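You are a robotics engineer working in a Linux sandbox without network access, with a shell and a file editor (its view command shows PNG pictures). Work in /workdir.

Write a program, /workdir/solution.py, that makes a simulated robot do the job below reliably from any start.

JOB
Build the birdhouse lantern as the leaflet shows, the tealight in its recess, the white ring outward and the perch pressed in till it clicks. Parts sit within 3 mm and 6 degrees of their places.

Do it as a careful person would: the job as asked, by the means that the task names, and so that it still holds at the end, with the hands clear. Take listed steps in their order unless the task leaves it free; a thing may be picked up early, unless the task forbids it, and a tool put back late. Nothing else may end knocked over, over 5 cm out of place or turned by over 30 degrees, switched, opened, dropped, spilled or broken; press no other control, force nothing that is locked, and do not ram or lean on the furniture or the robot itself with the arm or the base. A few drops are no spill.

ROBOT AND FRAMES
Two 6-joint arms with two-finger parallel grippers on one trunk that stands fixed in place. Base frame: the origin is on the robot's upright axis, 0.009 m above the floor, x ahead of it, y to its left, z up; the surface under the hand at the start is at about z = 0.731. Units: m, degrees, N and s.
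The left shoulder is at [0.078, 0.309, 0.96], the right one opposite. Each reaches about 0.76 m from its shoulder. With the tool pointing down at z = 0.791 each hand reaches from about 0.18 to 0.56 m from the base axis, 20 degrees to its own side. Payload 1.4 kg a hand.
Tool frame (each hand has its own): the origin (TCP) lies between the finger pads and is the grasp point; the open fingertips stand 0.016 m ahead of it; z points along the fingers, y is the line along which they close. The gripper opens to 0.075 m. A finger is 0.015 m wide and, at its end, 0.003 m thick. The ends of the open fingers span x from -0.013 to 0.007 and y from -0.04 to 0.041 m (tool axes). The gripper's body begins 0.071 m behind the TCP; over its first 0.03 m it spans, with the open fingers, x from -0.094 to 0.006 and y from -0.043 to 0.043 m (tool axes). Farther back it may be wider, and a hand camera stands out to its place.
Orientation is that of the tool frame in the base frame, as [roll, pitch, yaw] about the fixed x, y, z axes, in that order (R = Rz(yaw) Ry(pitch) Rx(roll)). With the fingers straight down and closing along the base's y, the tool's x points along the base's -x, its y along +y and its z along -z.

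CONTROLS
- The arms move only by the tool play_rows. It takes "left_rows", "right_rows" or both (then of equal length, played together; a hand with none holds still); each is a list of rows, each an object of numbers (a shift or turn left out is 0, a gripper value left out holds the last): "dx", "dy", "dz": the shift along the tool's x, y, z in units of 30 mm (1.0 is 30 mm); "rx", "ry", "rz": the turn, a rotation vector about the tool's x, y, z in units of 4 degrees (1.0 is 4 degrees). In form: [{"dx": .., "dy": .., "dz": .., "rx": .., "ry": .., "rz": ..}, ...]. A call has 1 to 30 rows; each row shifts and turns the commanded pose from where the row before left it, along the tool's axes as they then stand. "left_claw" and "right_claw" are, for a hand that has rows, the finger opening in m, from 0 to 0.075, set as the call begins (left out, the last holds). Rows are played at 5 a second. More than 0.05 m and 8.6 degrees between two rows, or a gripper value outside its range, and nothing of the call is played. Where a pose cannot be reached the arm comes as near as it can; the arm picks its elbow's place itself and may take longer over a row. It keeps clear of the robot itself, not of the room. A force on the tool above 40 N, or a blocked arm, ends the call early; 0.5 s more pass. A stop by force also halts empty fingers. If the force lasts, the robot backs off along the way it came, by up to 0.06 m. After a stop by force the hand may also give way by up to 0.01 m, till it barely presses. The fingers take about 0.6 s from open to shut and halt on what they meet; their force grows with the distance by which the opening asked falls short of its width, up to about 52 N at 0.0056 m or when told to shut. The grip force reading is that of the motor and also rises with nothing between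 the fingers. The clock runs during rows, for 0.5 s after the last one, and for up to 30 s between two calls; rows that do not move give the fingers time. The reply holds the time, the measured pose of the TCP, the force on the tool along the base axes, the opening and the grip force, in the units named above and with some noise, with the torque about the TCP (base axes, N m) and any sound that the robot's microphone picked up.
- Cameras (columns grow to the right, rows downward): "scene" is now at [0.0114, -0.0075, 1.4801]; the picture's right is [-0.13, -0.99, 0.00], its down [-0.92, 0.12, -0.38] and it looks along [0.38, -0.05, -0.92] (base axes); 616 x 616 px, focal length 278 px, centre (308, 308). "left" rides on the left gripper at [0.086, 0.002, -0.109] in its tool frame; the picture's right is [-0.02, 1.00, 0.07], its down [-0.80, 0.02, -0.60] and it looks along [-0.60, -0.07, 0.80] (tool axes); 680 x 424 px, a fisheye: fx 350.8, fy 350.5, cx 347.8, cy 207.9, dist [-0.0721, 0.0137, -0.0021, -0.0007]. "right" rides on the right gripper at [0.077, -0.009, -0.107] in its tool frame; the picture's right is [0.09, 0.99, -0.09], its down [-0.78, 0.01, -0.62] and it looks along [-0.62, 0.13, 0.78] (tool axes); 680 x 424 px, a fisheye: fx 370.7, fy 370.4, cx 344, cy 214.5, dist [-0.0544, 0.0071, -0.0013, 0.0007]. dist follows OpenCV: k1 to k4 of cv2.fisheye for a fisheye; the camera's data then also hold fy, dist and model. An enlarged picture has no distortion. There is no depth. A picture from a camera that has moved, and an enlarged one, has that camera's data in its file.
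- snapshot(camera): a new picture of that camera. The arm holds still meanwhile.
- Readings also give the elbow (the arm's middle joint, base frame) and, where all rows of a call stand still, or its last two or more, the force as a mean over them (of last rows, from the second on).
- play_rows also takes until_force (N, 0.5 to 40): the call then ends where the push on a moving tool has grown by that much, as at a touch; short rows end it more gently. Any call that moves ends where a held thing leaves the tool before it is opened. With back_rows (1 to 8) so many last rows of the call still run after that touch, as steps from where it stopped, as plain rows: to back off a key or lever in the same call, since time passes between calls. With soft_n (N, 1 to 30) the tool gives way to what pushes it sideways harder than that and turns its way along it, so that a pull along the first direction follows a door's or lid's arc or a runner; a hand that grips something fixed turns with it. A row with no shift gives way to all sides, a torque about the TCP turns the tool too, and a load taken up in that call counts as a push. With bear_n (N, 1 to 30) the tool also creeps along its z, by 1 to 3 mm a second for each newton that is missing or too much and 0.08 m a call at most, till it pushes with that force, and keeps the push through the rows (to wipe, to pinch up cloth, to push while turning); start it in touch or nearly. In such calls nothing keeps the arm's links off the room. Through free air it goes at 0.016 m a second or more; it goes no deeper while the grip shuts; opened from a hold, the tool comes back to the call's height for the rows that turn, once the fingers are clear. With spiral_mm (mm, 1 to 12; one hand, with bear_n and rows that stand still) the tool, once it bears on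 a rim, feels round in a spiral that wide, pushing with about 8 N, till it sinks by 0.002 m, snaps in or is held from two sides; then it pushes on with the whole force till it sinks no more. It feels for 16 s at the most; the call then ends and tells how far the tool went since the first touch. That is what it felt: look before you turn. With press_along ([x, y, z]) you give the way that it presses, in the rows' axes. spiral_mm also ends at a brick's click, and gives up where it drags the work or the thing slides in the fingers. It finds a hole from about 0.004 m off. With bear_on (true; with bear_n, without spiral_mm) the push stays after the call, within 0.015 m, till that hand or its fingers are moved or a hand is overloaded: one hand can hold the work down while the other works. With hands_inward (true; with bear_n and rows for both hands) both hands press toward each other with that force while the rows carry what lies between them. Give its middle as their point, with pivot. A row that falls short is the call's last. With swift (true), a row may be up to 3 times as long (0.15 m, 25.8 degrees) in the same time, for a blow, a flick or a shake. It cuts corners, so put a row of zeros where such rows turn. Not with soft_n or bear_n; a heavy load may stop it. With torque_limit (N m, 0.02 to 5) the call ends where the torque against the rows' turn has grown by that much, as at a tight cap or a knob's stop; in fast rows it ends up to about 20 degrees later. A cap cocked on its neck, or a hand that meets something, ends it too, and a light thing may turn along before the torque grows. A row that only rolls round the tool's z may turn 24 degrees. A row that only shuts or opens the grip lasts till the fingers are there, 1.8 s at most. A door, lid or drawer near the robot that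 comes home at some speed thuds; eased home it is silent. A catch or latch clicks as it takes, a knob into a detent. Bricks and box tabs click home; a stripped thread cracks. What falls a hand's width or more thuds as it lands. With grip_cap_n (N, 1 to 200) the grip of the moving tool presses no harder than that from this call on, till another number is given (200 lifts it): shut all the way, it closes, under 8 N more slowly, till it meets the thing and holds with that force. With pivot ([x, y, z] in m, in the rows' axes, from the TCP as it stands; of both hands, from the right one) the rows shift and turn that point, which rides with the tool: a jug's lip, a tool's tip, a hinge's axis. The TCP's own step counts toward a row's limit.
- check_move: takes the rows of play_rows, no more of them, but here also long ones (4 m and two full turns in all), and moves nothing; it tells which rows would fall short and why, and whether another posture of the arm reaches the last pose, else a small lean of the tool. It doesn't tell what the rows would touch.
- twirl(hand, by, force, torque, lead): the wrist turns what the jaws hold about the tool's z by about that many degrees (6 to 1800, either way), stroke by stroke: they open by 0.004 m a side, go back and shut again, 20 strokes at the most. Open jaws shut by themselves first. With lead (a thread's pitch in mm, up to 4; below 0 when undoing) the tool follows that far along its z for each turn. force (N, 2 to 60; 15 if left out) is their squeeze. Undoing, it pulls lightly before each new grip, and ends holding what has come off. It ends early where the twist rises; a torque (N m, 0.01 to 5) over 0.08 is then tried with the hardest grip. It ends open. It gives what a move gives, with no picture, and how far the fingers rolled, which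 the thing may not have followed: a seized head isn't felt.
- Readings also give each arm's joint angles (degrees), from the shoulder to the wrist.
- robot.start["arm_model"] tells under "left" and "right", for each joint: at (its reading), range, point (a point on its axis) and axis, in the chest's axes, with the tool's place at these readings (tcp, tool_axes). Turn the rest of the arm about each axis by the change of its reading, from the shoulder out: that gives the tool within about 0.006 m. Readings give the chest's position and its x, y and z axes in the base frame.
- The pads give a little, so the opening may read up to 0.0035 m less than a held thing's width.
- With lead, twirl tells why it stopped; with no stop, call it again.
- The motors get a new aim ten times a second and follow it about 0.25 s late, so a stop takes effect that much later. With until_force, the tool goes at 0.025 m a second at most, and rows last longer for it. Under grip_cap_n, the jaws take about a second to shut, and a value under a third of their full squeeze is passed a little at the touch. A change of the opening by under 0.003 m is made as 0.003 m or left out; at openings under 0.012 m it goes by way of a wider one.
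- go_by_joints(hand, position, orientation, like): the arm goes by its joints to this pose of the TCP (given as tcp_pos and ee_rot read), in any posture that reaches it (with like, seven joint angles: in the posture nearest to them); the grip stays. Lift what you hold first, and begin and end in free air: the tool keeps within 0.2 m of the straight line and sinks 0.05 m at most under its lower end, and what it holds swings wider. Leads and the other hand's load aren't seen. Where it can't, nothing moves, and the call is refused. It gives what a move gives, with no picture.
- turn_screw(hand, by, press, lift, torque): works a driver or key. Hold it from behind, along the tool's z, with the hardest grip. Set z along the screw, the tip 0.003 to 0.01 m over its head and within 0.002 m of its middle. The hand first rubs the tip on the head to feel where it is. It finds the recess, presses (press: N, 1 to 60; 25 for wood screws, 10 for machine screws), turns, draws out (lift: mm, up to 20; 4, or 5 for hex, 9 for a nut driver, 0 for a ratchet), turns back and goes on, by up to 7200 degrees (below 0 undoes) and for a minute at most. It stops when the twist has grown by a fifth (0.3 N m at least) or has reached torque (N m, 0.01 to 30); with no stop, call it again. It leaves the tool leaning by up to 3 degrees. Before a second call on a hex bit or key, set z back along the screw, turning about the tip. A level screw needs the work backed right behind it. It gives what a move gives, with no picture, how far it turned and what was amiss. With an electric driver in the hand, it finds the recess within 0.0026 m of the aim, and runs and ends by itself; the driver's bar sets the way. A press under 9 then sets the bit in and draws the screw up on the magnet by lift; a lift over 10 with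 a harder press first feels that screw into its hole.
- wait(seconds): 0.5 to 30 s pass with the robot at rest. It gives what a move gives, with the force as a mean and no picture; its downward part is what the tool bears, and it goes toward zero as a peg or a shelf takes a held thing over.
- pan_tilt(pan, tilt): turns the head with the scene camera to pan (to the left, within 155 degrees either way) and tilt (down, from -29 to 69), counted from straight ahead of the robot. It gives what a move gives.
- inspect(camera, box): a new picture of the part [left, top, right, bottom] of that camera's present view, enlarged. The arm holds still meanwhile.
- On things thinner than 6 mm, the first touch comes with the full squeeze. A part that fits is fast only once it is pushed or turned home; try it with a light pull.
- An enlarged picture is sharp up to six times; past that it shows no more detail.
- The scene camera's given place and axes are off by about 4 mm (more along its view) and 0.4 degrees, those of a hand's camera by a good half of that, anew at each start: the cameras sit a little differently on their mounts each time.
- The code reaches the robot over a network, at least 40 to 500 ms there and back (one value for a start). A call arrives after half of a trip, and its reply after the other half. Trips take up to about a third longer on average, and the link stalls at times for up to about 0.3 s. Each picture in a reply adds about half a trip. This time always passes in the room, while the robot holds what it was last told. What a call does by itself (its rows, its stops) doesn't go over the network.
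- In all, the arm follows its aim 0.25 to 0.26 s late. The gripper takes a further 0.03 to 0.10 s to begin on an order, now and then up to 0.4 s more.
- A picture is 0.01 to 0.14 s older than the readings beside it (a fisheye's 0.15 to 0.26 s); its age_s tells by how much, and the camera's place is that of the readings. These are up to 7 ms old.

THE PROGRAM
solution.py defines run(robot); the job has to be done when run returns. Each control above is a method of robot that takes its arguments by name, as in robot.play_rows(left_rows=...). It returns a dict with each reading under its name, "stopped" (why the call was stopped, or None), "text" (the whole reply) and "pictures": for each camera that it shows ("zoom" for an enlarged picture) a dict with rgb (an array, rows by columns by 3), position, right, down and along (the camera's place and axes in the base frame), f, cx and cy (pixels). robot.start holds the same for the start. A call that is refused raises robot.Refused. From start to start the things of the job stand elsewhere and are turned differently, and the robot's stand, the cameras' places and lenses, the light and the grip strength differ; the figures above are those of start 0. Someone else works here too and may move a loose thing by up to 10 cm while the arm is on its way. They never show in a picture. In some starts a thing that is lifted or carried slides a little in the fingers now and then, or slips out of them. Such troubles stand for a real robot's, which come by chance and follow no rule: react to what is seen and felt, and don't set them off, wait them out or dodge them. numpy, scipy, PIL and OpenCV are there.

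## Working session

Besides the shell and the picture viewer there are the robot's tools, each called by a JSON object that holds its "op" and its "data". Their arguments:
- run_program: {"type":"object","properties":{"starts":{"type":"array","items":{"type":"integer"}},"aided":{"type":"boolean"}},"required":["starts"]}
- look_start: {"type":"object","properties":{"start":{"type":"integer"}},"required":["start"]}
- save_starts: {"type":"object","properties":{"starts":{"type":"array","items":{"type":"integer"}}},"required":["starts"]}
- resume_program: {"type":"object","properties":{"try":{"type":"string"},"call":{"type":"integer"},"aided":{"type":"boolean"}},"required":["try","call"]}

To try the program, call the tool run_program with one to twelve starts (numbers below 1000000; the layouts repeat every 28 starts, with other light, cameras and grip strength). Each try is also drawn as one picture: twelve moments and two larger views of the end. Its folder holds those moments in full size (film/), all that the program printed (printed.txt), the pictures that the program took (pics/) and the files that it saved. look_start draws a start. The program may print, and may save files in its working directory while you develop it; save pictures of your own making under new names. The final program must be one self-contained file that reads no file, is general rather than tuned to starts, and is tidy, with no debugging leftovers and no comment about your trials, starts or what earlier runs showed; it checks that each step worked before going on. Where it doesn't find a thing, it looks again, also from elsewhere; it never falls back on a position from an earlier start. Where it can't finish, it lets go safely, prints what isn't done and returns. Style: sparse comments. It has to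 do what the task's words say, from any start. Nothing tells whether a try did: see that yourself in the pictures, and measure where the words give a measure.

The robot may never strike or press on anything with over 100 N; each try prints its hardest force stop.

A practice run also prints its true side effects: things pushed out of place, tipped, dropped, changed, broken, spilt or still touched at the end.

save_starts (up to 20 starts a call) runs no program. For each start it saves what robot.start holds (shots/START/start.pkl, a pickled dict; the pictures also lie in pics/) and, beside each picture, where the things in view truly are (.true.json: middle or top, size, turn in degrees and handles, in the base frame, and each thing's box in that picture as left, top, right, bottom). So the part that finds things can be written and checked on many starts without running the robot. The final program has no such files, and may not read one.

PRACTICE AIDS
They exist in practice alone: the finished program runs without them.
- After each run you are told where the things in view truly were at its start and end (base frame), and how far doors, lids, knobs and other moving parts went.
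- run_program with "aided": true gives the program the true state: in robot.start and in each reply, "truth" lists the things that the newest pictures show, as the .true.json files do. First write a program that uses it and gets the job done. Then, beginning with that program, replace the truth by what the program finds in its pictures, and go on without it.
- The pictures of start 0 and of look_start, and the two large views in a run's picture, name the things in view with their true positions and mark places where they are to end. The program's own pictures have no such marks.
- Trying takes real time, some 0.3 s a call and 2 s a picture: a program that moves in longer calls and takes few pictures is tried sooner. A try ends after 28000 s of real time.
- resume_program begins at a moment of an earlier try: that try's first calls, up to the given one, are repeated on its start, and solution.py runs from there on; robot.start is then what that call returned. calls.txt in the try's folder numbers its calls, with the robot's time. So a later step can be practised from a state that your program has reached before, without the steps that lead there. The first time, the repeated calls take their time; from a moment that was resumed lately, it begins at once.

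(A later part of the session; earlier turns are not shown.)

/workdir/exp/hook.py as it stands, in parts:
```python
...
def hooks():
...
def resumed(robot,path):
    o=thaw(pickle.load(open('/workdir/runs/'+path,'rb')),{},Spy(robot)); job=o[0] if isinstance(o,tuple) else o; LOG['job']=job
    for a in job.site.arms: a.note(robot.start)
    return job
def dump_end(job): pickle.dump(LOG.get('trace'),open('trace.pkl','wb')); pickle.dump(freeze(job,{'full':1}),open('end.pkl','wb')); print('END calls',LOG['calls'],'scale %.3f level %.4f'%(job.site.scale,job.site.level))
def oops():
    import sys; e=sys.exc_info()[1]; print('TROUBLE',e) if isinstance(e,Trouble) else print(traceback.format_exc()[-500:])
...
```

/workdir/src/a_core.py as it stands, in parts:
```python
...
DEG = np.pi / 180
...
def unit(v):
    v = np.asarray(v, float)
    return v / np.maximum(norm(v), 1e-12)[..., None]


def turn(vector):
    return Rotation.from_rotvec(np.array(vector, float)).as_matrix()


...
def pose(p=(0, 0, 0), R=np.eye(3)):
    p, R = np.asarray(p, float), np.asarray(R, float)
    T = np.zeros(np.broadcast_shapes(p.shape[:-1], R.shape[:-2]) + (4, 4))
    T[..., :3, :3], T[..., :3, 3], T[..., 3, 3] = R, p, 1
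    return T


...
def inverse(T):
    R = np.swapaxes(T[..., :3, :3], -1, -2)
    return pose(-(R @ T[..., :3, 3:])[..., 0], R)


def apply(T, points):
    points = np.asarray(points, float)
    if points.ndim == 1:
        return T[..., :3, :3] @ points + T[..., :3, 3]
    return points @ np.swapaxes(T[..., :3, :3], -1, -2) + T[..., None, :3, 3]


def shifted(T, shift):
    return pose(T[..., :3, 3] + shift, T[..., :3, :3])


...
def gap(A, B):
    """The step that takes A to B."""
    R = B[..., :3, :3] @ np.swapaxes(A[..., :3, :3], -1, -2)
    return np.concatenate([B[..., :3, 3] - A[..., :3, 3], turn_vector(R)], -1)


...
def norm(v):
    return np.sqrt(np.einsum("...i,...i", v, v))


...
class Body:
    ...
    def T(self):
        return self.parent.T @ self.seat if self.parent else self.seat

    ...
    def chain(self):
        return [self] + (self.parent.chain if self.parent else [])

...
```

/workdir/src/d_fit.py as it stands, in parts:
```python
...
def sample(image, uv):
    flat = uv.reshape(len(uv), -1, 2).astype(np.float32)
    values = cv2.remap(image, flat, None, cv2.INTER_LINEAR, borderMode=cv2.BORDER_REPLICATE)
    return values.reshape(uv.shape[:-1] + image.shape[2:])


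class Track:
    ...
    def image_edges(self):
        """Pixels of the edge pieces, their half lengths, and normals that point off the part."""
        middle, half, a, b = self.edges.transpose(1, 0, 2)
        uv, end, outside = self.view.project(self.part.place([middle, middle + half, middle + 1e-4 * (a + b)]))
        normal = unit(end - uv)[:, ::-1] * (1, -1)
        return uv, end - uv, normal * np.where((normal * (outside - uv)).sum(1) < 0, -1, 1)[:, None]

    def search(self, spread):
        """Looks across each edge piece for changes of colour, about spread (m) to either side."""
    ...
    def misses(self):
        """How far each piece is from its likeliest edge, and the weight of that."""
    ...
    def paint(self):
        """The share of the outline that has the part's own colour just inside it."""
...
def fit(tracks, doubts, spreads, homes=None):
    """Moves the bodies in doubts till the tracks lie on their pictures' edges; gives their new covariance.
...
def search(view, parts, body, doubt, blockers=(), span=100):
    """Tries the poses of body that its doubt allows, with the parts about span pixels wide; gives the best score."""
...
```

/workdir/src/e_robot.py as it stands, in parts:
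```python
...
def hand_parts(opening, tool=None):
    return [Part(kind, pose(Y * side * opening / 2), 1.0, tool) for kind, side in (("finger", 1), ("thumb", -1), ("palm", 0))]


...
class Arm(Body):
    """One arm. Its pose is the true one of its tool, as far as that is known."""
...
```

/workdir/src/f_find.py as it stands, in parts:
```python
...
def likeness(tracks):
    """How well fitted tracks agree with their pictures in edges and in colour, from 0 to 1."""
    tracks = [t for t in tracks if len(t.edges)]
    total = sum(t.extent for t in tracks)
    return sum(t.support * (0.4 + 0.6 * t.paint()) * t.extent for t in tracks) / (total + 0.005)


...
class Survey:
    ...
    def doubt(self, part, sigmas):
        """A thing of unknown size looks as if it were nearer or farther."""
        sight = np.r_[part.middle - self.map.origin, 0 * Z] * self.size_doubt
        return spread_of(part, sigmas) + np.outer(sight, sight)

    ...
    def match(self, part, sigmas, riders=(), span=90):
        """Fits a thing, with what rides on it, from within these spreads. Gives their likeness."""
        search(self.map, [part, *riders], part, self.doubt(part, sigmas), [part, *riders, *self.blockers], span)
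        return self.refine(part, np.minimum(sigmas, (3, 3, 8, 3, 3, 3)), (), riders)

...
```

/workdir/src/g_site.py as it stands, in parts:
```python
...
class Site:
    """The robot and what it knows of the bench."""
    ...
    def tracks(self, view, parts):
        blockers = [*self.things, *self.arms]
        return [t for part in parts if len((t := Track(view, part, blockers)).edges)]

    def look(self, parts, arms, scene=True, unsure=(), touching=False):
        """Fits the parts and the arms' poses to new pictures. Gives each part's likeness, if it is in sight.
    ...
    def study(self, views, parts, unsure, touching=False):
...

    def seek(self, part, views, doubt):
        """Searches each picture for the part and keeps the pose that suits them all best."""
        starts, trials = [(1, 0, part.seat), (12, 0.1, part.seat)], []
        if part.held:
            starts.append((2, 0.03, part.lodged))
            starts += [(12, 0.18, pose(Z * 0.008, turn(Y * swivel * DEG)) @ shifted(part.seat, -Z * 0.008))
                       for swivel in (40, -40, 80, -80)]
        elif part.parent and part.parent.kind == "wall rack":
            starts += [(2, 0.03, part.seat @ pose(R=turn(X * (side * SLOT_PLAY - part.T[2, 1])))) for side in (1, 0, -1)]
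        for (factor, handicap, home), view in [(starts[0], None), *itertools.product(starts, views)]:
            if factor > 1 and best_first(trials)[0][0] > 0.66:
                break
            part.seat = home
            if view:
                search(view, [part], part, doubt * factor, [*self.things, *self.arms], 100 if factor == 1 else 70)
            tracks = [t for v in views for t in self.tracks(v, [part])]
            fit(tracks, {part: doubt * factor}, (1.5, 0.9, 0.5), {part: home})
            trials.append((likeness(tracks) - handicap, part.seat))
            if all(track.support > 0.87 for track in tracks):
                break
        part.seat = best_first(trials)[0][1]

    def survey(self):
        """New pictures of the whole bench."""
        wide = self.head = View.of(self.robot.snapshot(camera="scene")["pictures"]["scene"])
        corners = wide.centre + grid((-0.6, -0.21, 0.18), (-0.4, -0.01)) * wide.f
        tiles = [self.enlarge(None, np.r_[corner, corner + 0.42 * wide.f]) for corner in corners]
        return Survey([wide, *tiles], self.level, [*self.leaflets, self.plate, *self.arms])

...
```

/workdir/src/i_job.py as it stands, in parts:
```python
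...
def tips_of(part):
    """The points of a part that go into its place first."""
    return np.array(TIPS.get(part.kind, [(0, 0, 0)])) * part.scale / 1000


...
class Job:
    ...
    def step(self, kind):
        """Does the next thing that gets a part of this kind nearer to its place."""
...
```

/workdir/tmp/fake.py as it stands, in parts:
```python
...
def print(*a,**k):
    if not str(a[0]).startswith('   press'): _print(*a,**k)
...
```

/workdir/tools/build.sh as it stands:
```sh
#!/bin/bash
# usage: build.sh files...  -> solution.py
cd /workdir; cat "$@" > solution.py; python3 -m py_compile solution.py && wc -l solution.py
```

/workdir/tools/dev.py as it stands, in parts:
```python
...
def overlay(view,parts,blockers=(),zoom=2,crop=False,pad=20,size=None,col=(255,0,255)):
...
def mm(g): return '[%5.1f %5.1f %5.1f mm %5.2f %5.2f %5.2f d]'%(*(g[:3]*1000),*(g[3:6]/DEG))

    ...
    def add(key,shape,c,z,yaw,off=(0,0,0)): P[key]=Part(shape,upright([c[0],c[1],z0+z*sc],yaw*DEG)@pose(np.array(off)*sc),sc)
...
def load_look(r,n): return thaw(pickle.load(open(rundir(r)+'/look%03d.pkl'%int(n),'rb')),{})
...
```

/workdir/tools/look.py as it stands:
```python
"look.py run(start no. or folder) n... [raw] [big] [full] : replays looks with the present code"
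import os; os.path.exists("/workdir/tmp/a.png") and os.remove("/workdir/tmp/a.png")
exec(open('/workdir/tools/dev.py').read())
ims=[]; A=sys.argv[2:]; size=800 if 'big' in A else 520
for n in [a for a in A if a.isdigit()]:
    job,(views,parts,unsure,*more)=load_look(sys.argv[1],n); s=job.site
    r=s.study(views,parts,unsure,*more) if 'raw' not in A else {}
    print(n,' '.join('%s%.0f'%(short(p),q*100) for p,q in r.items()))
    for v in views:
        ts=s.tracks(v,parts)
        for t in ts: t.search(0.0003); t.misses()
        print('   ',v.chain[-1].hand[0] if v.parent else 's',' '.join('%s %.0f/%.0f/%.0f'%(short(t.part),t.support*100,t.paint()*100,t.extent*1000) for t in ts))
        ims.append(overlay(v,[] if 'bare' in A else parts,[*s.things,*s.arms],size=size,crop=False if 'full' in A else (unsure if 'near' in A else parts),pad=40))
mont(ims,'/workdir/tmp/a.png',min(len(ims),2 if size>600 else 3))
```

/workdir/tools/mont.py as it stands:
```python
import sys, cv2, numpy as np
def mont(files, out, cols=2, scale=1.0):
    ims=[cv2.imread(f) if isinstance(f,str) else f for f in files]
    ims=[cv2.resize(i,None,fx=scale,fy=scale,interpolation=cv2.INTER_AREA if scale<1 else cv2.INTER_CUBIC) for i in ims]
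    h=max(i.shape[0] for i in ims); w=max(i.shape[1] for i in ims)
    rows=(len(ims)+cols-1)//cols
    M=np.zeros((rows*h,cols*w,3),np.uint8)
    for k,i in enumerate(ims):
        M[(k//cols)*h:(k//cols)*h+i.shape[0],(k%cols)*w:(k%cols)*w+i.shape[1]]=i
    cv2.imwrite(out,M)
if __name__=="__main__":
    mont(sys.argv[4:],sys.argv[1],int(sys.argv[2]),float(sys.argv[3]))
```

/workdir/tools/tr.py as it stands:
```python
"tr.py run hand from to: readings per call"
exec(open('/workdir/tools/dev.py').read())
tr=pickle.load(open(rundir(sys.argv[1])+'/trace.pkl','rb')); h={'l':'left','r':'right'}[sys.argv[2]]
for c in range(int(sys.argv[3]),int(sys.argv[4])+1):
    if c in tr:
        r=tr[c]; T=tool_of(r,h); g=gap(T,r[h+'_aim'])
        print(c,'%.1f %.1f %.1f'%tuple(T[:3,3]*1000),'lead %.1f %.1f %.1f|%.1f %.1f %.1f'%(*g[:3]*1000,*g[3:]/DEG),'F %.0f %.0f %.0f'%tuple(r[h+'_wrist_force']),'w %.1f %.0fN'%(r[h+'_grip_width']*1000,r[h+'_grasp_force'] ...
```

View /workdir/tmp/a.png

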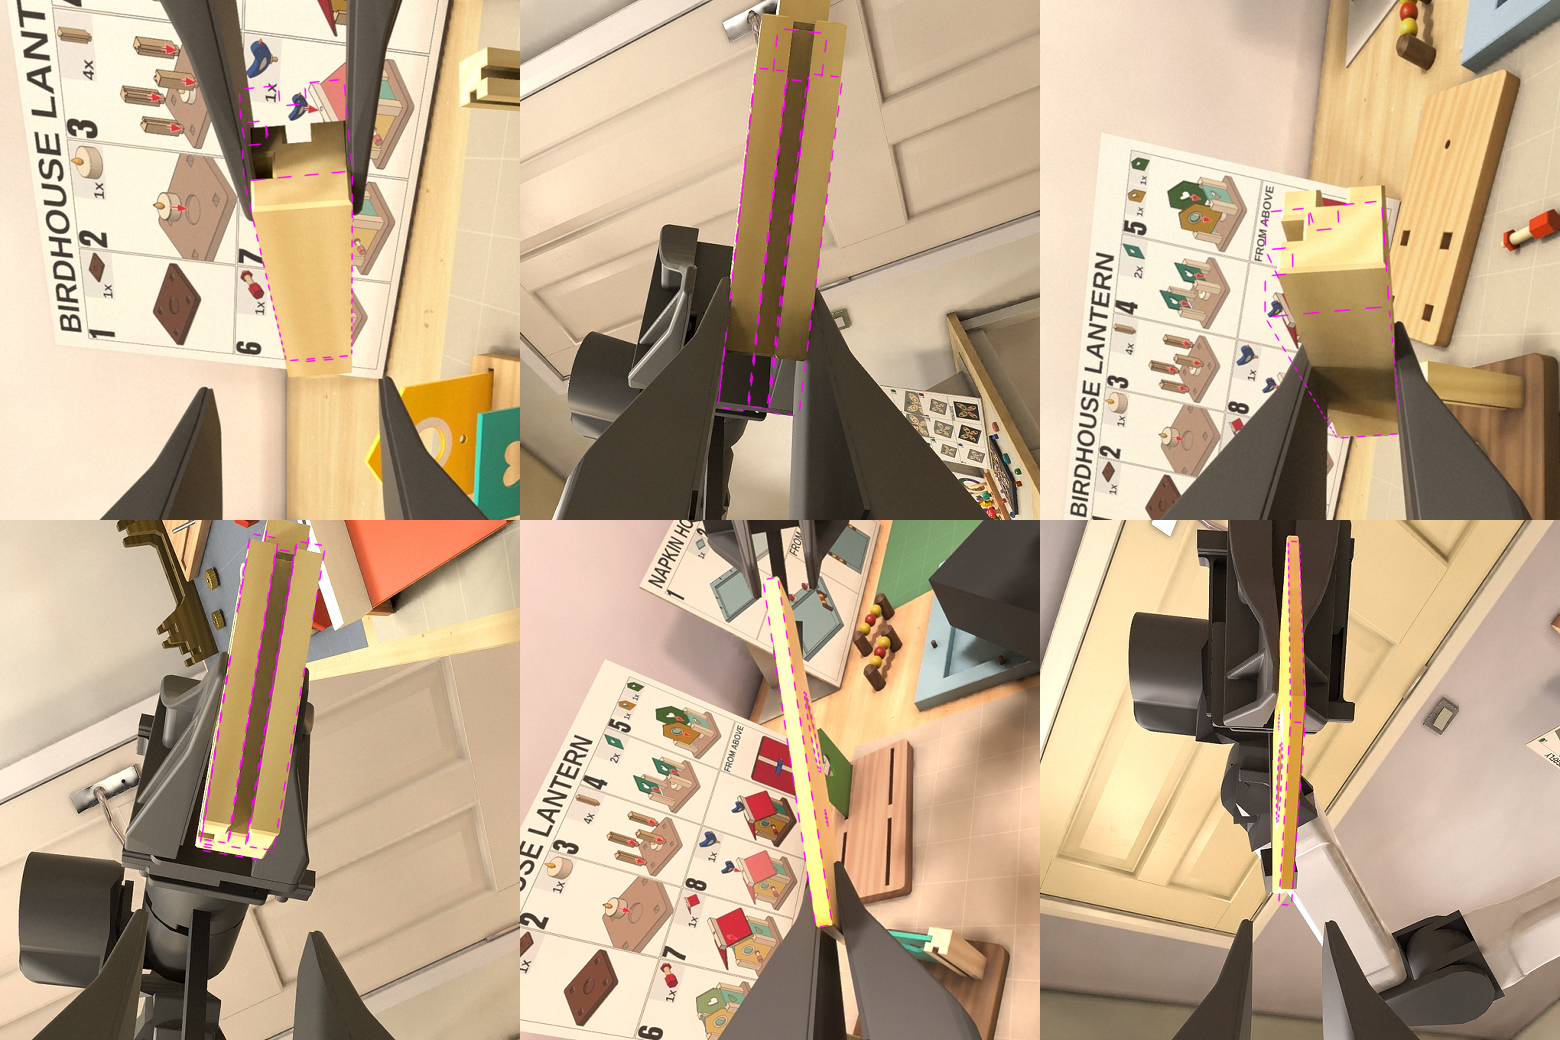

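```bash
cd /workdir && cat runs/06[2-6]_start*/log.txt | grep -oE ' [a-z]{3}\*[0-9]+' | python3 -c "
import sys,collections,numpy as np
D=collections.defaultdict(list)
for l in sys.stdin: k,v=l.strip().split('*'); D[k].append(int(v))
for k,v in D.items(): print(k,len(v),sorted(v)[:8],np.percentile(v,[5,25,50]))
"; echo; cat runs/06[2-6]_start*/log.txt | python3 -c "
import sys,re,numpy as np
out=[]
for l in sys.stdin:
    m=re.search(r' ([slr]+) .*?([a-z]{3})\*(\d+) .*\*\[(.*?)\|(.*?)\]',l)
    if m:
        a=np.linalg.norm(np.array(m[4].split(),float)); b=np.linalg.norm(np.array(m[5].split(),float))
        if a>8 or b>8: out.append('%s %s%s %.0f/%.0f'%(m[1],m[2],m[3],a,b))
print(' | '.join(out))
"
cat > tmp/slid.py <<'EOF'
exec(open('/workdir/tools/dev.py').read())
import re
if len(sys.argv)>3: exec(open(sys.argv[3]).read())
rng=np.random.default_rng(1); L=[]
for d in sorted(glob.glob('/workdir/runs/06[3-6]_start*')):
    for l in open(d+'/log.txt'):
        if (m:=re.match(r' L(\d+) c\d+ (l|r|slr) .*?([a-z]{3})\*(\d+) .*\*\[',l)) and m[3] in sys.argv[1] and int(m[4])>65: L.append((d.split('/')[-1],m[1],m[2],m[3]))
res=collections.defaultdict(list)
for i in rng.permutation(len(L))[:int(sys.argv[2])]:
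    d,n,cams,kind=L[i]
    job,(views,parts,unsure,*more)=load_look(d,n); s=job.site; p=unsure[0]; s.study(views,parts,unsure,*more); good=p.seat
    job,(views,parts,unsure,*more)=load_look(d,n); s=job.site; p=unsure[0]
    up=unit(p.parent.T[2,:3]*(1,0,1)); a,b=rng.uniform(0,.013),rng.uniform(-18,18)*rng.integers(2)
    p.lodged=p.seat=shifted(pose(Z*.008,turn(Y*b*DEG))@shifted(good,-Z*.008),up*a)
    try: r=s.study(views,parts,unsure,*more)
    except Surprise: r={}
    e=norm(apply(good,tips_of(p))-apply(p.seat,tips_of(p))).max()*1000; t=norm(gap(good,p.seat)[3:]*(0,1,0))/DEG
    res[kind,len(cams)].append(e<3 and t<3)
    if e>3 or t>3: print('%s L%s %s %s %.0f/%.0f>%.0f/%.0f q%.0f'%(d[-3:],n,cams,kind,a*1000,b,e,t,100*r.get(p,0)),end=' | ',flush=True)
print(); print({k:'%d/%d'%(sum(v),len(v)) for k,v in sorted(res.items())})
EOF
(time python3 tmp/slid.py pos 70 > tmp/o1 2>&1 & python3 tmp/slid.py low,ent,gab,bir,roo 80 > tmp/o2 2>&1; wait; cat tmp/o1 tmp/o2)
```

```text
tea 163 [61, 62, 63, 64, 64, 64, 65, 65] [65. 70. 74.]
pos 767 [68, 72, 73, 79, 81, 82, 82, 82] [86. 92. 94.]
low 390 [28, 34, 44, 46, 47, 51, 51, 53] [57.45 76.   83.  ]
ent 155 [59, 61, 69, 69, 71, 73, 74, 75] [75.7 88.  92. ]
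gab 196 [47, 48, 52, 55, 59, 61, 64, 65] [71.5 83.  87. ]
per 195 [40, 41, 41, 42, 44, 46, 48, 50] [58.1 75.  83. ]
roo 148 [56, 68, 80, 80, 84, 84, 84, 88] [88.35 92.   93.  ]
bir 172 [30, 41, 42, 46, 49, 51, 51, 53] [55.55 68.   79.  ]

r pos97 11/2 | r pos87 8/2 | slr low95 9/2 | l pos85 7/9 | slr pos98 8/9 | slr pos85 14/3 | lr pos85 12/2 | lr pos73 23/11 | lr pos89 10/3 | r pos82 7/10 | slr pos83 31/21 | slr pos95 18/10 | slr low82 11/2 | slr ent93 10/2 | l low60 8/1 | r pos89 9/4 | l pos99 27/1 | lr low83 76/87 | lr low80 73/88 | slr low97 9/4 | slr ent95 15/8 | slr roo68 13/3 | lr low46 19/8 | lr low95 10/6 | l gab78 15/7 | slr gab94 10/4 | r bir59 8/1 | r ent92 8/3 | slr per79 13/15 | r bir70 12/18 | lr low79 80/93 | lr low72 88/100 | lr low76 35/10 | lr low87 24/8 | l low95 8/4 | slr low92 10/11
332 L29 l pos 4/-17>2/3 q89 | 295 L19 r pos 13/9>11/8 q75 | 332 L43 l pos 4/0>4/4 q87 | 211 L39 slr pos 12/6>13/13 q85 | 276 L21 l pos 6/12>6/5 q88 | 270 L12 r pos 13/-0>13/9 q64 | 298 L22 r pos 4/15>17/14 q77 | 248 L13 l pos 11/0>14/7 q70 | 326 L31 r pos 13/7>8/6 q85 | 258 L17 l pos 6/-0>5/6 q94 | 319 L24 slr pos 5/18>9/8 q84 | 270 L28 r pos 6/-8>8/7 q74 | 298 L32 r pos 12/0>13/0 q87 | 
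{('pos', 1): '13/24', ('pos', 3): '44/46'}
273 L60 r low 11/-0>8/1 q81 | 248 L126 r roo 0/12>4/1 q46 | 258 L13 slr roo 4/16>6/0 q91 | 314 L66 l low 8/-8>13/4 q62 | 314 L93 r gab 6/0>10/2 q82 | 326 L63 l low 3/-0>4/1 q87 | 325 L67 r ent 10/8>13/5 q70 | 270 L92 r gab 6/14>11/5 q82 | 
{('bir', 1): '2/2', ('bir', 3): '8/8', ('ent', 1): '0/1', ('ent', 3): '11/11', ('gab', 1): '0/2', ('gab', 3): '17/17', ('low', 1): '1/4', ('low', 3): '20/20', ('roo', 1): '6/7', ('roo', 3): '7/8'}
real	0m38.309s
user	0m37.662s
sys	0m0.275s
```

```bash
cd /workdir && cat > tmp/v_a.py <<'EOF'
import inspect,textwrap
_s=open('/workdir/src/g_site.py').read(); _s=textwrap.dedent(_s[_s.index('    def seek('):_s.index('    def survey(')])
exec(_s.replace('> 0.66','> 0.88').replace('(12, 0.1,','(12, 0.05,')); Site.seek=seek
EOF
cat > tmp/v_b.py <<'EOF'
import inspect,textwrap
_s=open('/workdir/src/g_site.py').read(); _s=textwrap.dedent(_s[_s.index('    def seek('):_s.index('    def survey(')])
exec(_s.replace('> 0.66','> 0.88').replace('(12, 0.1,','(4, 0.04, part.seat), (12, 0.1,').replace('100 if factor == 1','100 if factor < 5')); Site.seek=seek
EOF
for v in a b; do (python3 tmp/slid.py pos 70 tmp/v_$v.py > tmp/o1 2>&1 & python3 tmp/slid.py low,ent,gab,bir,roo 80 tmp/v_$v.py > tmp/o2 2>&1; wait; cat tmp/o1 tmp/o2); done
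```

```text
295 L19 r pos 13/9>11/8 q75 | 332 L43 l pos 4/0>4/4 q87 | 211 L39 slr pos 12/6>9/11 q86 | 276 L21 l pos 6/12>6/5 q88 | 270 L12 r pos 13/-0>13/9 q65 | 298 L22 r pos 4/15>17/14 q77 | 248 L13 l pos 11/0>14/7 q70 | 326 L31 r pos 13/7>8/6 q85 | 258 L17 l pos 6/-0>5/6 q94 | 270 L28 r pos 6/-8>8/7 q74 | 298 L32 r pos 12/0>13/0 q87 | 
{('pos', 1): '14/24', ('pos', 3): '45/46'}
273 L60 r low 11/-0>8/1 q81 | 248 L126 r roo 0/12>4/1 q46 | 258 L13 slr roo 4/16>6/0 q91 | 314 L66 l low 8/-8>13/4 q62 | 314 L93 r gab 6/0>10/2 q82 | 326 L63 l low 3/-0>4/1 q87 | 325 L67 r ent 10/8>13/5 q70 | 270 L92 r gab 6/14>11/5 q82 | 
{('bir', 1): '2/2', ('bir', 3): '8/8', ('ent', 1): '0/1', ('ent', 3): '11/11', ('gab', 1): '0/2', ('gab', 3): '17/17', ('low', 1): '1/4', ('low', 3): '20/20', ('roo', 1): '6/7', ('roo', 3): '7/8'}
332 L43 l pos 4/0>4/4 q87 | 211 L39 slr pos 12/6>9/11 q86 | 276 L21 l pos 6/12>6/5 q88 | 298 L22 r pos 4/15>17/14 q77 | 248 L13 l pos 11/0>14/7 q70 | 326 L31 r pos 13/7>8/6 q85 | 258 L17 l pos 6/-0>5/6 q94 | 270 L28 r pos 6/-8>8/7 q74 | 298 L32 r pos 12/0>13/0 q87 | 
{('pos', 1): '16/24', ('pos', 3): '45/46'}
273 L60 r low 11/-0>8/1 q81 | 248 L126 r roo 0/12>4/1 q46 | 314 L66 l low 8/-8>13/4 q62 | 314 L93 r gab 6/0>10/2 q82 | 326 L63 l low 3/-0>4/1 q87 | 325 L67 r ent 10/8>13/5 q70 | 270 L92 r gab 6/14>11/5 q82 | 
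{('bir', 1): '2/2', ('bir', 3): '8/8', ('ent', 1): '0/1', ('ent', 3): '11/11', ('gab', 1): '0/2', ('gab', 3): '17/17', ('low', 1): '1/4', ('low', 3): '20/20', ('roo', 1): '6/7', ('roo', 3): '8/8'}
```

```bash
cd /workdir && cat > tmp/lowq.py <<'EOF'
exec(open('/workdir/tools/dev.py').read())
import re
for d in sorted(glob.glob('/workdir/runs/06[2-6]_start*')):
    done=set()
    for l in open(d+'/log.txt'):
        if (m:=re.match(r' L(\d+) c\d+ ([slr]+) .*?(low|gab|ent|bir|roo)\*(\d+)',l)) and int(m[4])<57 and (m[3],m[2]) not in done:
            done.add((m[3],m[2]))
            job,(views,parts,unsure,*more)=load_look(d.split('/')[-1],m[1]); s=job.site; r=s.study(views,parts,unsure,*more); out=[]
            for v in views:
                for t in s.tracks(v,[p for p in parts if p.held]):
                    t.search(.0003); t.misses(); uv,_,nn=t.image_edges(); k=t.outline
                    if k.sum()<3: continue
                    rgb=sample(v.rgb,(uv-nn*max(1.5,0.0012*t.density))[None,k]); h=np.median(cv2.cvtColor(rgb.astype(np.float32)/255,cv2.COLOR_RGB2HSV)[0],0)
                    out.append('%s%s %.0f/%.0f(%.0f %.2f %.2f)'%(v.chain[-1].hand[0] if v.parent else 's','!'*(t.part.parent in v.chain),t.support*100,t.paint()*100,*h))
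            print(d[-3:],m[1],m[3],m[4],*out)
EOF
python3 tmp/lowq.py
```

```text
202 54 low 55 r! 97/29(79 0.35 0.29)
202 58 low 54 l 84/15(90 0.41 0.22) r! 92/34(60 0.35 0.23)
202 65 low 51 l! 99/23(114 0.34 0.24)
202 131 bir 55 r! 96/35(213 0.38 0.30)
202 135 bir 56 l 96/39(34 0.33 0.35) r! 96/38(223 0.23 0.25)
207 82 low 54 l 81/71(146 0.40 0.26) r! 66/11(43 0.15 0.22)
207 133 bir 53 r! 93/44(29 0.40 0.44)
217 73 low 54 l 81/45(122 0.25 0.26) r! 91/39(132 0.21 0.32)
211 78 gab 55 l 73/58(91 0.59 0.46) r! 78/67(74 0.43 0.66)
239 59 low 54 r 67/65(148 0.47 0.44)
239 71 gab 47 l! 88/29(87 0.58 0.36)
245 73 low 51 l 77/44(120 0.26 0.24) r! 93/34(154 0.15 0.29)
248 88 low 55 r! 95/32(84 0.34 0.39)
267 68 gab 52 l! 91/36(89 0.43 0.29)
270 129 bir 51 r! 85/47(29 0.49 0.47)
270 130 bir 30 l 88/5(26 0.52 0.53) r! 93/58(25 0.36 0.50)
273 56 low 44 l 84/18(96 0.32 0.28) r! 95/23(103 0.23 0.32)
295 63 low 28 l 25/100(31 0.57 0.39)
314 59 low 53 l 94/32(97 0.31 0.34) r! 88/42(136 0.20 0.30)
319 136 bir 49 r! 94/29(38 0.50 0.31)
323 63 low 55 l! 98/22(66 0.16 0.18) r 74/60(152 0.55 0.35)
323 78 gab 48 l! 87/22(79 0.46 0.40)
323 111 roo 56 l! 92/40(28 0.48 0.41)
325 59 low 53 r! 85/40(137 0.28 0.34)
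326 122 bir 51 r! 80/45(102 0.46 0.32)
329 67 low 47 l 85/21(99 0.32 0.22) r! 95/28(104 0.21 0.24)
```

```bash
cd /workdir && cat src/e_robot.py | sed -n 1,75p; cat > tmp/x.py <<'EOF'
exec(open('/workdir/tools/dev.py').read())
job,(views,parts,unsure,*more)=load_look('323',126); s=job.site; s.study(views,parts,unsure,*more); p=parts[0]
print('hold in bird frame'); print(job.hold[:3]*[1,1,1,1000])
print('left now'); print((inverse(p.T)@s.arms[0].T)[:3]*[1,1,1,1000])
print('holder'); print(inverse(p.seat)[:3]*[1,1,1,1000])
EOF
python3 tmp/x.py
```

```text
# ---------------------------------------------------------------- the robot

WIDE_OPEN, FINGERTIP = 0.075, 0.016
HAND_MASS_AT = np.array([-0.03, 0, -0.11])
# sections through a finger: z, how far it reaches along x, its thickness, and a margin (mm)
FINGER_RIBS = [(16, -5, 3, 0.5), (8, -14, 4, 0.5), (0, -22, 6, 1), (-10, -33, 8, 2), (-20, -44, 13, 2.5), (-30, -57, 18, 3),
               (-42, -86, 24, 3), (-58, -92, 26, 3)]
FINGER_BALLS = [(x, side * y, z, margin) for z, end, back, margin in FINGER_RIBS
                for x in np.linspace(end, 6, 2 + (6 - end) // 24) for side in (1, -1) for y in (0.5, back)]
FINGER_BALLS += [(x, side * y, z, margin) for a, b in zip(FINGER_RIBS, FINGER_RIBS[1:])
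                 for z, end, back, margin in np.linspace(a, b, 2 + int(norm(np.subtract(a, b)[:2]) / (4 + 2 * a[3])))[1:-1]
                 for x, y in ((end, 0.5), (6, back)) for side in (1, -1)]
HAND_BALLS = np.array(FINGER_BALLS + [(x, y, -73, 15) for x in (-82, -56, -32, -6) for y in (-32, 0, 32)]
                      + [(-44, 0, z, 31) for z in (-100, -125, -150, -170)] + [(-78, 0, -96, 21), (90, -3, -120, 27)]
                      + [(x, 0, -120, 9) for x in (-5, 12, 29, 46, 63)]) / 1000
FINGERTIPS = HAND_BALLS[:8, :3]


def hand_balls(opening):
    """Middles and radii of balls that cover a hand, in its tool frame."""
    sides = np.sign(HAND_BALLS[:, 1]) * (np.arange(len(HAND_BALLS)) < len(FINGER_BALLS))
    return HAND_BALLS[:, :3] + np.multiply.outer(opening, np.outer(sides, Y / 2)), HAND_BALLS[:, 3]


def hand_parts(opening, tool=None):
    return [Part(kind, pose(Y * side * opening / 2), 1.0, tool) for kind, side in (("finger", 1), ("thumb", -1), ("palm", 0))]


def limb_balls(hand, T):
    """Middles and radii of balls that cover an arm from its shoulder to its wrist."""
    q = joints_of(hand, T)[0]
    shoulder, elbow, wrist, knuckle = np.moveaxis(arm_points(hand, q), -2, 0)
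    across = np.stack([-np.sin(q[..., 0]), np.cos(q[..., 0]), 0 * q[..., 0]], -1)
    motor = np.cross(across, unit(wrist - knuckle))
    crook = elbow + 0.06 * np.cross(unit(wrist - elbow), across)
    middles = [a + (b - a) * t for a, b in ((shoulder, elbow), (crook, wrist)) for t in np.linspace(0, 1, 7)]
    middles += [knuckle + 0.06 * motor, (wrist + knuckle) / 2 + 0.05 * motor]
    return np.stack(middles, -2), np.array([0.048] * 9 + [0.04] * 5 + [0.04, 0.034])


def own_room(hand, T):
    """The free space between an upper arm and its hand's camera or fingers."""
    limbs, outermost = limb_balls(hand, T)[0][..., :7, None, :], apply(T, np.array([(0.09, 0, -0.12), (0, 0, 0)]))
    return norm(limbs - outermost[..., None, :, :]).min((-1, -2)) - 0.064


class Errors:
    """A running estimate of how far the tools truly are from their readings.

    Shared by the arms: shift, yaw and scale of the scene camera's world. For each arm: joint offsets, play and
    sag under gravity, and a remainder that holds only near the posture of the last look.
    """

    SHARED = [0.007, 0.007, 0.006, 0.5 * DEG, 0.011]
    OWN = np.r_[np.array([0.5, 0.5, 0.5, 1.3, 1.3, 1.3, 0.35, 0.35, 0.35, 1, 1, 3, 3]) * DEG, np.ones(9)]

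    def __init__(self, eye):
        self.eye, self.anchors = eye, {hand: np.zeros(6) for hand in HANDS}
        self.covariance = np.diag(np.r_[self.SHARED, self.OWN, self.OWN] ** 2)
        self.state = np.zeros(len(self.covariance))
        self.columns = dict(zip(HANDS, np.split(np.arange(5, len(self.state)), 2)))
        for columns in self.columns.values():
            self.state[columns[6:9]] = 0.9 * DEG

    def kinship(self, hand, read):
        return np.exp(-(norm(joints_of(hand, read)[0] - self.anchors[hand]) / 0.7) ** 2)

    def rates(self, hand, read):
        points, axes = joint_axes(hand, read)
        out = read[:3, 3] - self.eye
        joints = joint_moves(hand, read).T
        levers = (np.cross(apply(read, HAND_MASS_AT) - points, -Z) * axes).sum(1)
        loaded = np.tanh(levers[3:] / (0.02, 0.02, 0.008))
hold in bird frame
[[ -0.7219  -0.6402  -0.2627   7.2825]
 [ -0.342    0.       0.9397 -11.4905]
 [ -0.6016   0.7682  -0.219   30.4722]]
left now
[[ -0.7189  -0.6442  -0.2611  15.6833]
 [ -0.3442   0.0035   0.9389 -35.815 ]
 [ -0.6039   0.7648  -0.2243  35.7829]]
holder
[[  0.992   -0.0063  -0.1264 -20.9471]
 [ -0.0068  -1.      -0.0033  -0.4839]
 [ -0.1264   0.0042  -0.992   43.0366]]
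```

```bash
cd /workdir && for f in $(grep -lE 'PLAN.* bird .*\[(-1[5-7]\.0, -?0\.0, 2[5-9]|[56]\.0, -?0\.0, (2[6-9])|0\.0, 0\.0, [67])\.0\]' runs/*/log.txt); do echo == $f; grep -E -A7 'PLAN.* bird .*\[(-1[5-7]\.0, -?0\.0, 2[5-9]|[56]\.0, -?0\.0, (2[6-9])|0\.0, 0\.0, [67])\.0\]' $f | grep -E 'PLAN|grip|Setb' | cut -c1-150; done
```

```text
== runs/064_start242/log.txt
PLAN c681 t1035 cpu10 bird 8.2 right [[0.0, 0.0, 7.0], [11.0, 0.0, 41.0]] pitch 0 80 skew 0/0 slide 0.001 [0. 0.] 
  grip c690 11.8 mm 56.7 N
  grip c704 12.7 mm 57.3 N
== runs/066_start323/log.txt
PLAN c700 t1539 cpu310 bird 10.2 right [[-21.0, -0.0, 34.0], [0.0, 0.0, 7.0], [3.0, 0.0, 31.0]] pitch 30 40 skew 0/0 slide 0.001 [0. 0.] 
  grip c712 4.8 mm 58.2 N
Setback: the fingers missed the bird
PLAN c722 t1570 cpu311 bird 10.3 right [[-20.0, -1.0, 35.0], [0.0, 0.0, 7.0], [3.0, 0.0, 31.0]] pitch 22 40 skew 0/0 slide 0.001 [0. 0.] 
  grip c735 4.6 mm 57.8 N
Setback: the fingers missed the bird
PLAN c745 t1608 cpu312 bird 7.8 right [[-28.0, -0.0, 37.0], [6.0, 0.0, 29.0]] pitch 22 70 skew 0/0 slide 0.001 [0. 0.] 
  grip c756 0.0 mm 44.8 N
Setback: the fingers missed the bird
```

```bash
cd /workdir && cat exp/t4.py; ls runs/066_start323/job7*; cat > exp/t5.py <<'EOF'
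def run(robot):
    hooks(); job=resumed(robot,'066_start323/job745.pkl'); s=job.site
    old=Arm.grip
    def grip(arm,o,*a):
        if o==0 and arm.other.load:
            p=arm.other.load; s.look([p],s.arms,True,[p])
            for w in (0.03,0.024):
                old(arm,w); print('w',arm.opening)
            s.look([p],s.arms,True,[p])
            r=old(arm,o,*a); s.look([p],s.arms,True,[p]); return r
        return old(arm,o,*a)
    Arm.grip=grip
    job.planner.flops=list(job.planner.flops)
    try: job.step('bird')
    except Exception: oops()
    dump_end(job)
EOF
tools/build.sh src/*.py exp/hook.py exp/t5.py
```

```text
def run(robot):
    hooks()
    job=resumed(robot,'063_start242/job681.pkl'); LOG['calls']=681
    globals().update(MOST_SETBACKS=5,MOST_REPEATS=1)
    try: job.build()
    except Exception: oops()
    job.stand_down(); print('UNDONE',job.undone()); dump_end(job)
runs/066_start323/job700.pkl
runs/066_start323/job712.pkl
runs/066_start323/job722.pkl
runs/066_start323/job735.pkl
runs/066_start323/job745.pkl
2896 solution.py
```

{"op": "resume_program", "data": {"try": "066_start323", "call": 745}}

```text
start 323: the program ran to its end; ended at 949 s after 23 calls; force stops 0; side effects: bh bird is still touched; picture: runs/067_start323/film.png
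truly, at the start (base frame, m): birdhouse floor middle [0.501, -0.071, 0.752], turned -117.0 degrees; corner post middle [0.49, -0.222, 0.797], turned 46.0 degrees; corner post middle [0.534, -0.276, 0.797], turned -141.0 degrees; corner post middle [0.441, -0.263, 0.797], turned 39.0 degrees; corner post middle [0.485, -0.317, 0.797], turned 129.0 degrees; entrance wall middle [0.678, 0.018, 0.815], turned -121.0 degrees; low wall middle [0.681, 0.154, 0.792], turned 59.0 degrees; low wall middle [0.622, 0.051, 0.792], turned 59.0 degrees; gable wall middle [0.739, 0.119, 0.815], turned -121.0 degrees; roof middle [0.553, 0.17, 0.784], turned 60.0 degrees; wooden bird middle [0.324, -0.065, 0.77], turned -152.0 degrees; battery tealight middle [0.579, -0.169, 0.763], turned -142.0 degrees; perch middle [0.377, -0.203, 0.751], turned -118.0 degrees; bead handle middle [0.27, -0.578, 0.763], turned -25.0 degrees; bead handle middle [0.369, -0.513, 0.763], turned -27.0 degrees; napkin holder middle [0.156, -0.411, 0.758], turned -129.0 degrees
truly, at the end (base frame, m): birdhouse floor middle [0.505, -0.073, 0.752], turned -116.0 degrees; corner post middle [0.488, -0.006, 0.797], turned 67.0 degrees; corner post middle [0.522, -0.14, 0.797], turned -113.0 degrees; corner post middle [0.568, -0.045, 0.797], turned -28.0 degrees; corner post middle [0.442, -0.101, 0.797], turned 152.0 degrees; entrance wall middle [0.465, -0.054, 0.826], turned -116.0 degrees; low wall middle [0.482, -0.12, 0.803], turned -26.0 degrees; low wall middle [0.528, -0.025, 0.803], turned -25.0 degrees; gable wall middle [0.544, -0.092, 0.826], turned 64.0 degrees; roof middle [0.505, -0.073, 0.875], turned 64.0 degrees; wooden bird middle [0.31, 0.001, 0.937], turned 177.0 degrees;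 perch middle [0.448, -0.045, 0.803], turned -116.0 degrees; post rack middle [0.446, -0.303, 0.752], turned -141.0 degrees; wall rack middle [0.646, 0.103, 0.754], turned -141.0 degrees
```

```bash
cd /workdir && cut -c1-170 runs/067_start323/log.txt; python3 tools/look.py 067_start323 3 4 5 full bare
```

```text
PLAN c0 t1078 cpu1 bird 7.8 right [[-28.0, -0.0, 37.0], [6.0, 0.0, 29.0]] pitch 22 70 skew 0/0 slide 0.001 [0. 0.] 
 L1 c6 lr bir*88 bir*[-7.1 0.8 0.5 | -0.5 -2.0 0.5]
 L2 c9 lr bir*92
 L3 c14 lr bir*91 r[0.9 -1.2 -0.6 | -0.3 -0.2 -0.1] bir*[0.3 0.2 -0.2 | -0.3 0.1 0.1]
w 0.0297
w 0.0251
 L4 c19 slr bir*84 bir*[-0.3 0.3 0.6 | -0.0 -0.1 0.1]
  !c20 stopped in row 2 (left hand): the held thing left the tool; the commanded pose is now the measured one
  grip c20 0.0 mm 44.3 N
 L5 c23 slr bir*90 bir*[-4.8 -1.9 3.4 | 0.6 -8.2 -0.2]
TROUBLE the fingers missed the bird
END calls 23 scale 1.056 level 0.7388
3 bir*91
    l bir* 94/97/253
    r bir* 99/61/143
4 bir*84
    s bir* 90/93/81
    l bir* 94/86/245
    r bir* 99/63/137
5 bir*90
    s bir* 90/100/105
    l bir* 92/100/196
    r bir* 98/64/143
```

View /workdir/tmp/a.png

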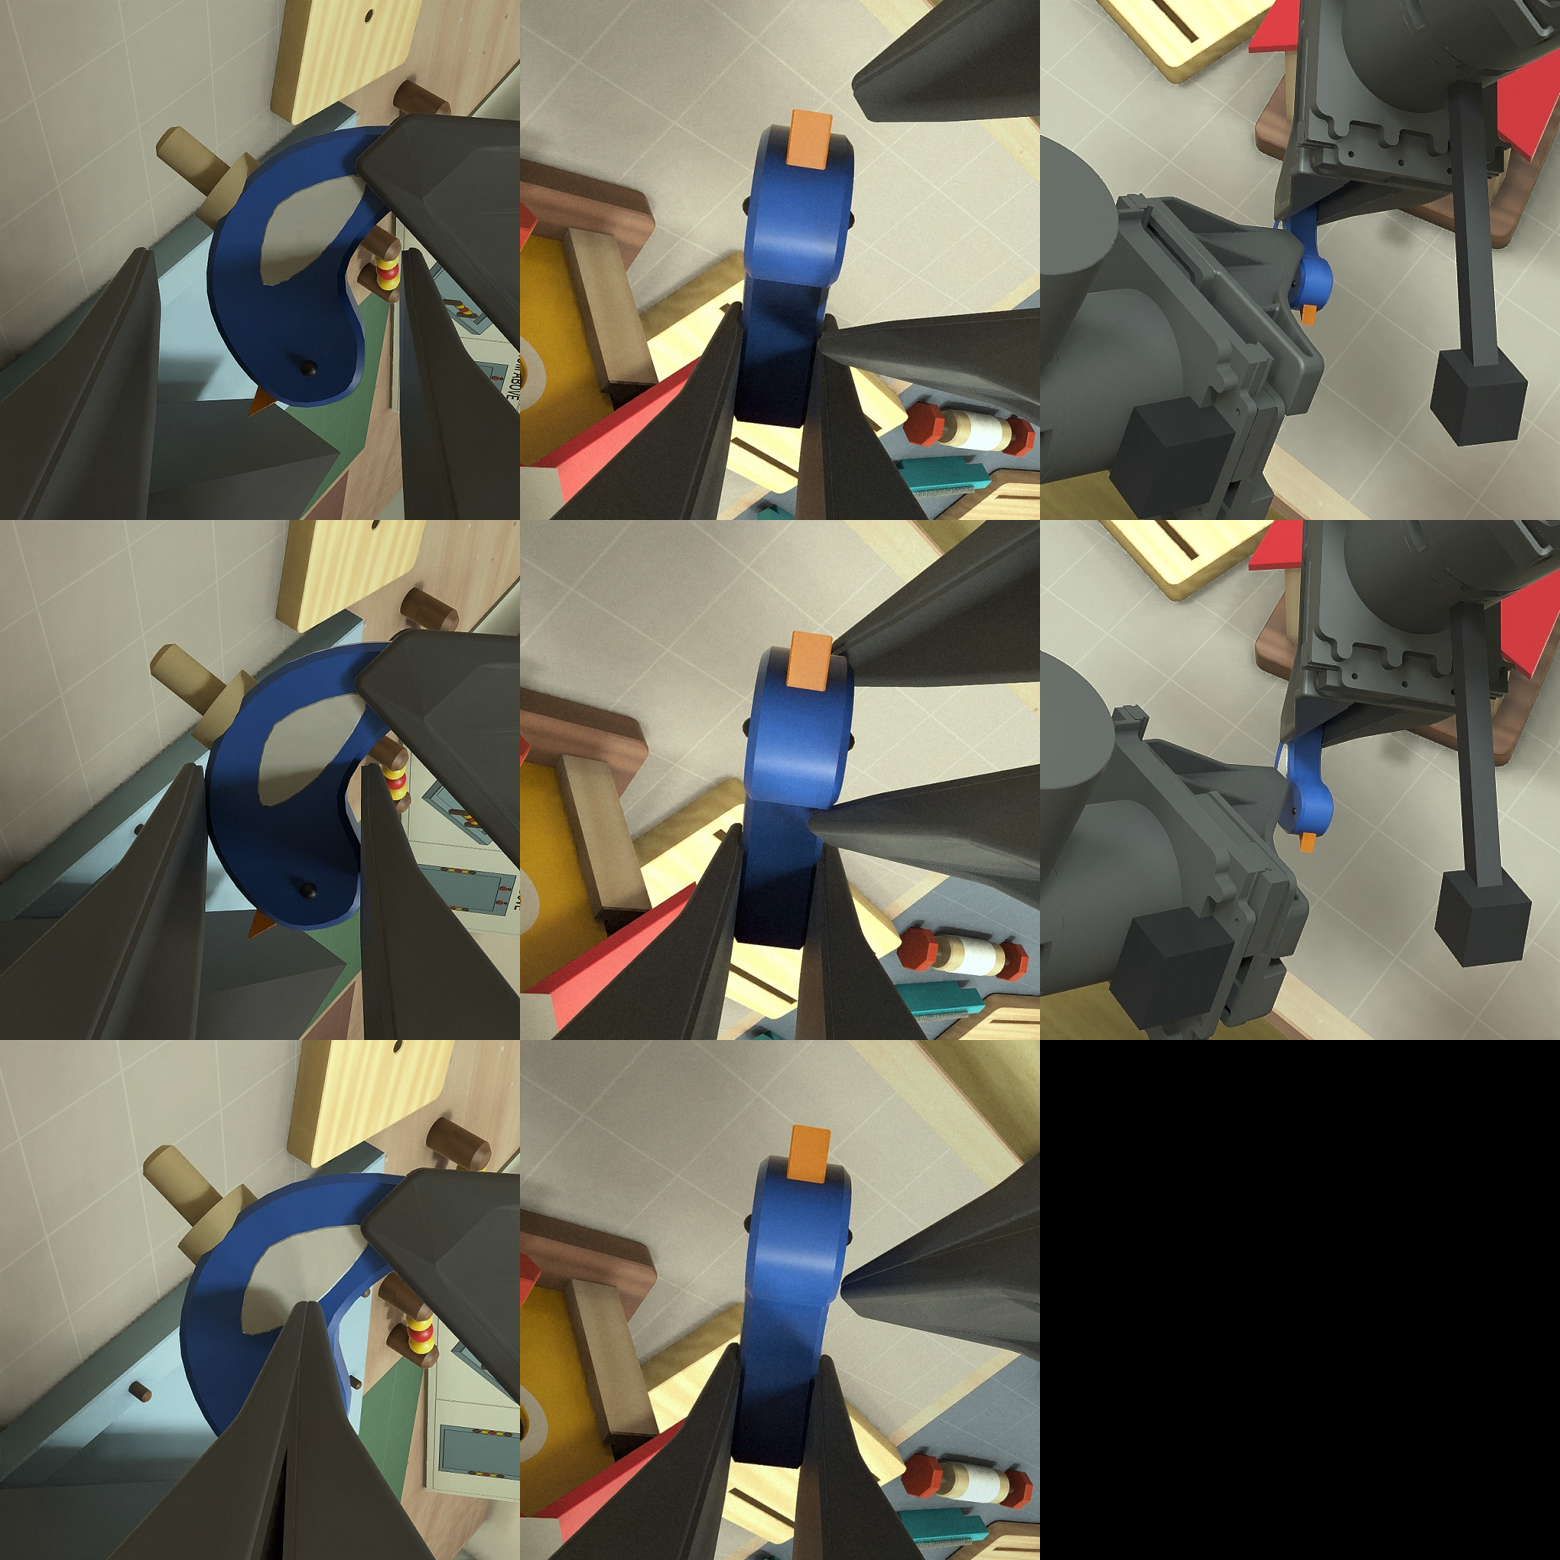

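```bash
cd /workdir && cat > tmp/x.py <<'EOF'
exec(open('/workdir/tools/dev.py').read())
ims=[]
for n in (3,4):
    job,(views,parts,unsure,*more)=load_look('067_start323',n); s=job.site; s.study(views,parts,unsure,*more); p=parts[0]; l=s.arms[0]
    print('hold',job.hold[:3,3]*1000,'now',(inverse(p.T)@l.T)[:3,3]*1000, p.scale,s.scale)
    hp=[q for a in s.arms for q in hand_parts(a.opening,a)[:2]]
    for v in views[-2:]: ims.append(overlay(v,[p,*hp],size=760))
    v=views[-2]; ts=s.tracks(v,parts); a=l.T; fit(ts,{l:l.doubt([8,8,8,1,1,1])},(1.5,1,.7,.4,.3,.3)); print(mm(gap(a,l.T)),likeness(ts),(inverse(p.T)@l.T)[:3,3]*1000)
mont(ims,'tmp/a.png',2)
EOF
python3 tmp/x.py; python3 tools/tr.py 067_start323 l 7 21; python3 tools/tr.py 067_start323 r 7 21
```

```text
hold [  7.2825 -11.4905  30.4722] now [  8.9726 -15.8059  31.644 ] 1.0564080974585603 1.0564080974585603
[0.1 0.9 0.3 | -0.2 -0.1 -0.0] 0.906294753361291 [  8.8061 -16.8028  31.5459]
hold [  7.2825 -11.4905  30.4722] now [  8.4262 -13.5574  31.9399] 1.056436286885465 1.056436286885465
[0.0 0.3 0.1 | -0.2 -0.1 -0.1] 0.853042551041854 [  8.3771 -13.8825  31.8803]
7 288.4 38.2 965.9 lead -12.6 11.8 8.1|-0.9 1.3 0.3 F -2 1 -1 w 39.6 0N
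10 301.2 18.8 953.7 lead -11.0 18.4 12.8|-0.2 0.3 -0.1 F -2 4 0 w 39.6 0N
11 301.2 18.4 953.2 lead 0.7 -0.9 -0.1|-0.0 0.1 -0.4 F -0 2 2 w 39.6 0N
12 299.9 17.8 952.5 lead 0.9 -0.7 -0.6|0.2 0.0 -0.2 F -1 1 1 w 39.6 0N
15 299.6 17.3 951.5 lead 0.1 -0.2 -0.3|0.1 0.2 -0.1 F 0 2 0 w 29.7 0N
16 299.5 16.3 952.5 lead 0.2 0.8 -1.3|0.3 0.3 -0.1 F -1 2 0 w 25.1 9N
20 301.9 17.3 954.0 lead -2.2 -0.2 -2.8|0.5 0.7 -0.7 F -0 2 2 w 0.0 44N
7 322.6 -1.5 965.2 lead -0.2 -0.1 0.1|0.2 -0.0 -0.1 F -0 0 2 w 13.0 58N
10 324.8 -4.4 963.4 lead -2.4 2.8 1.9|1.1 0.5 0.5 F 0 -2 -1 w 13.0 58N
11 325.0 -4.6 963.3 lead -2.6 3.0 2.0|1.2 0.4 0.6 F 1 -3 -0 w 13.0 58N
12 324.1 -3.7 963.6 lead -1.7 2.1 1.7|0.9 0.3 0.3 F -0 -3 0 w 13.0 58N
15 322.8 -3.1 964.1 lead -0.4 1.5 1.2|0.6 0.0 0.0 F -0 -1 1 w 13.0 58N
16 322.8 -3.1 964.2 lead -0.4 1.5 1.1|0.6 0.0 0.0 F -1 -2 0 w 13.0 58N
20 322.0 -4.9 962.1 lead 0.4 3.3 3.2|1.4 -0.2 -0.0 F -1 -1 -0 w 13.0 58N
```

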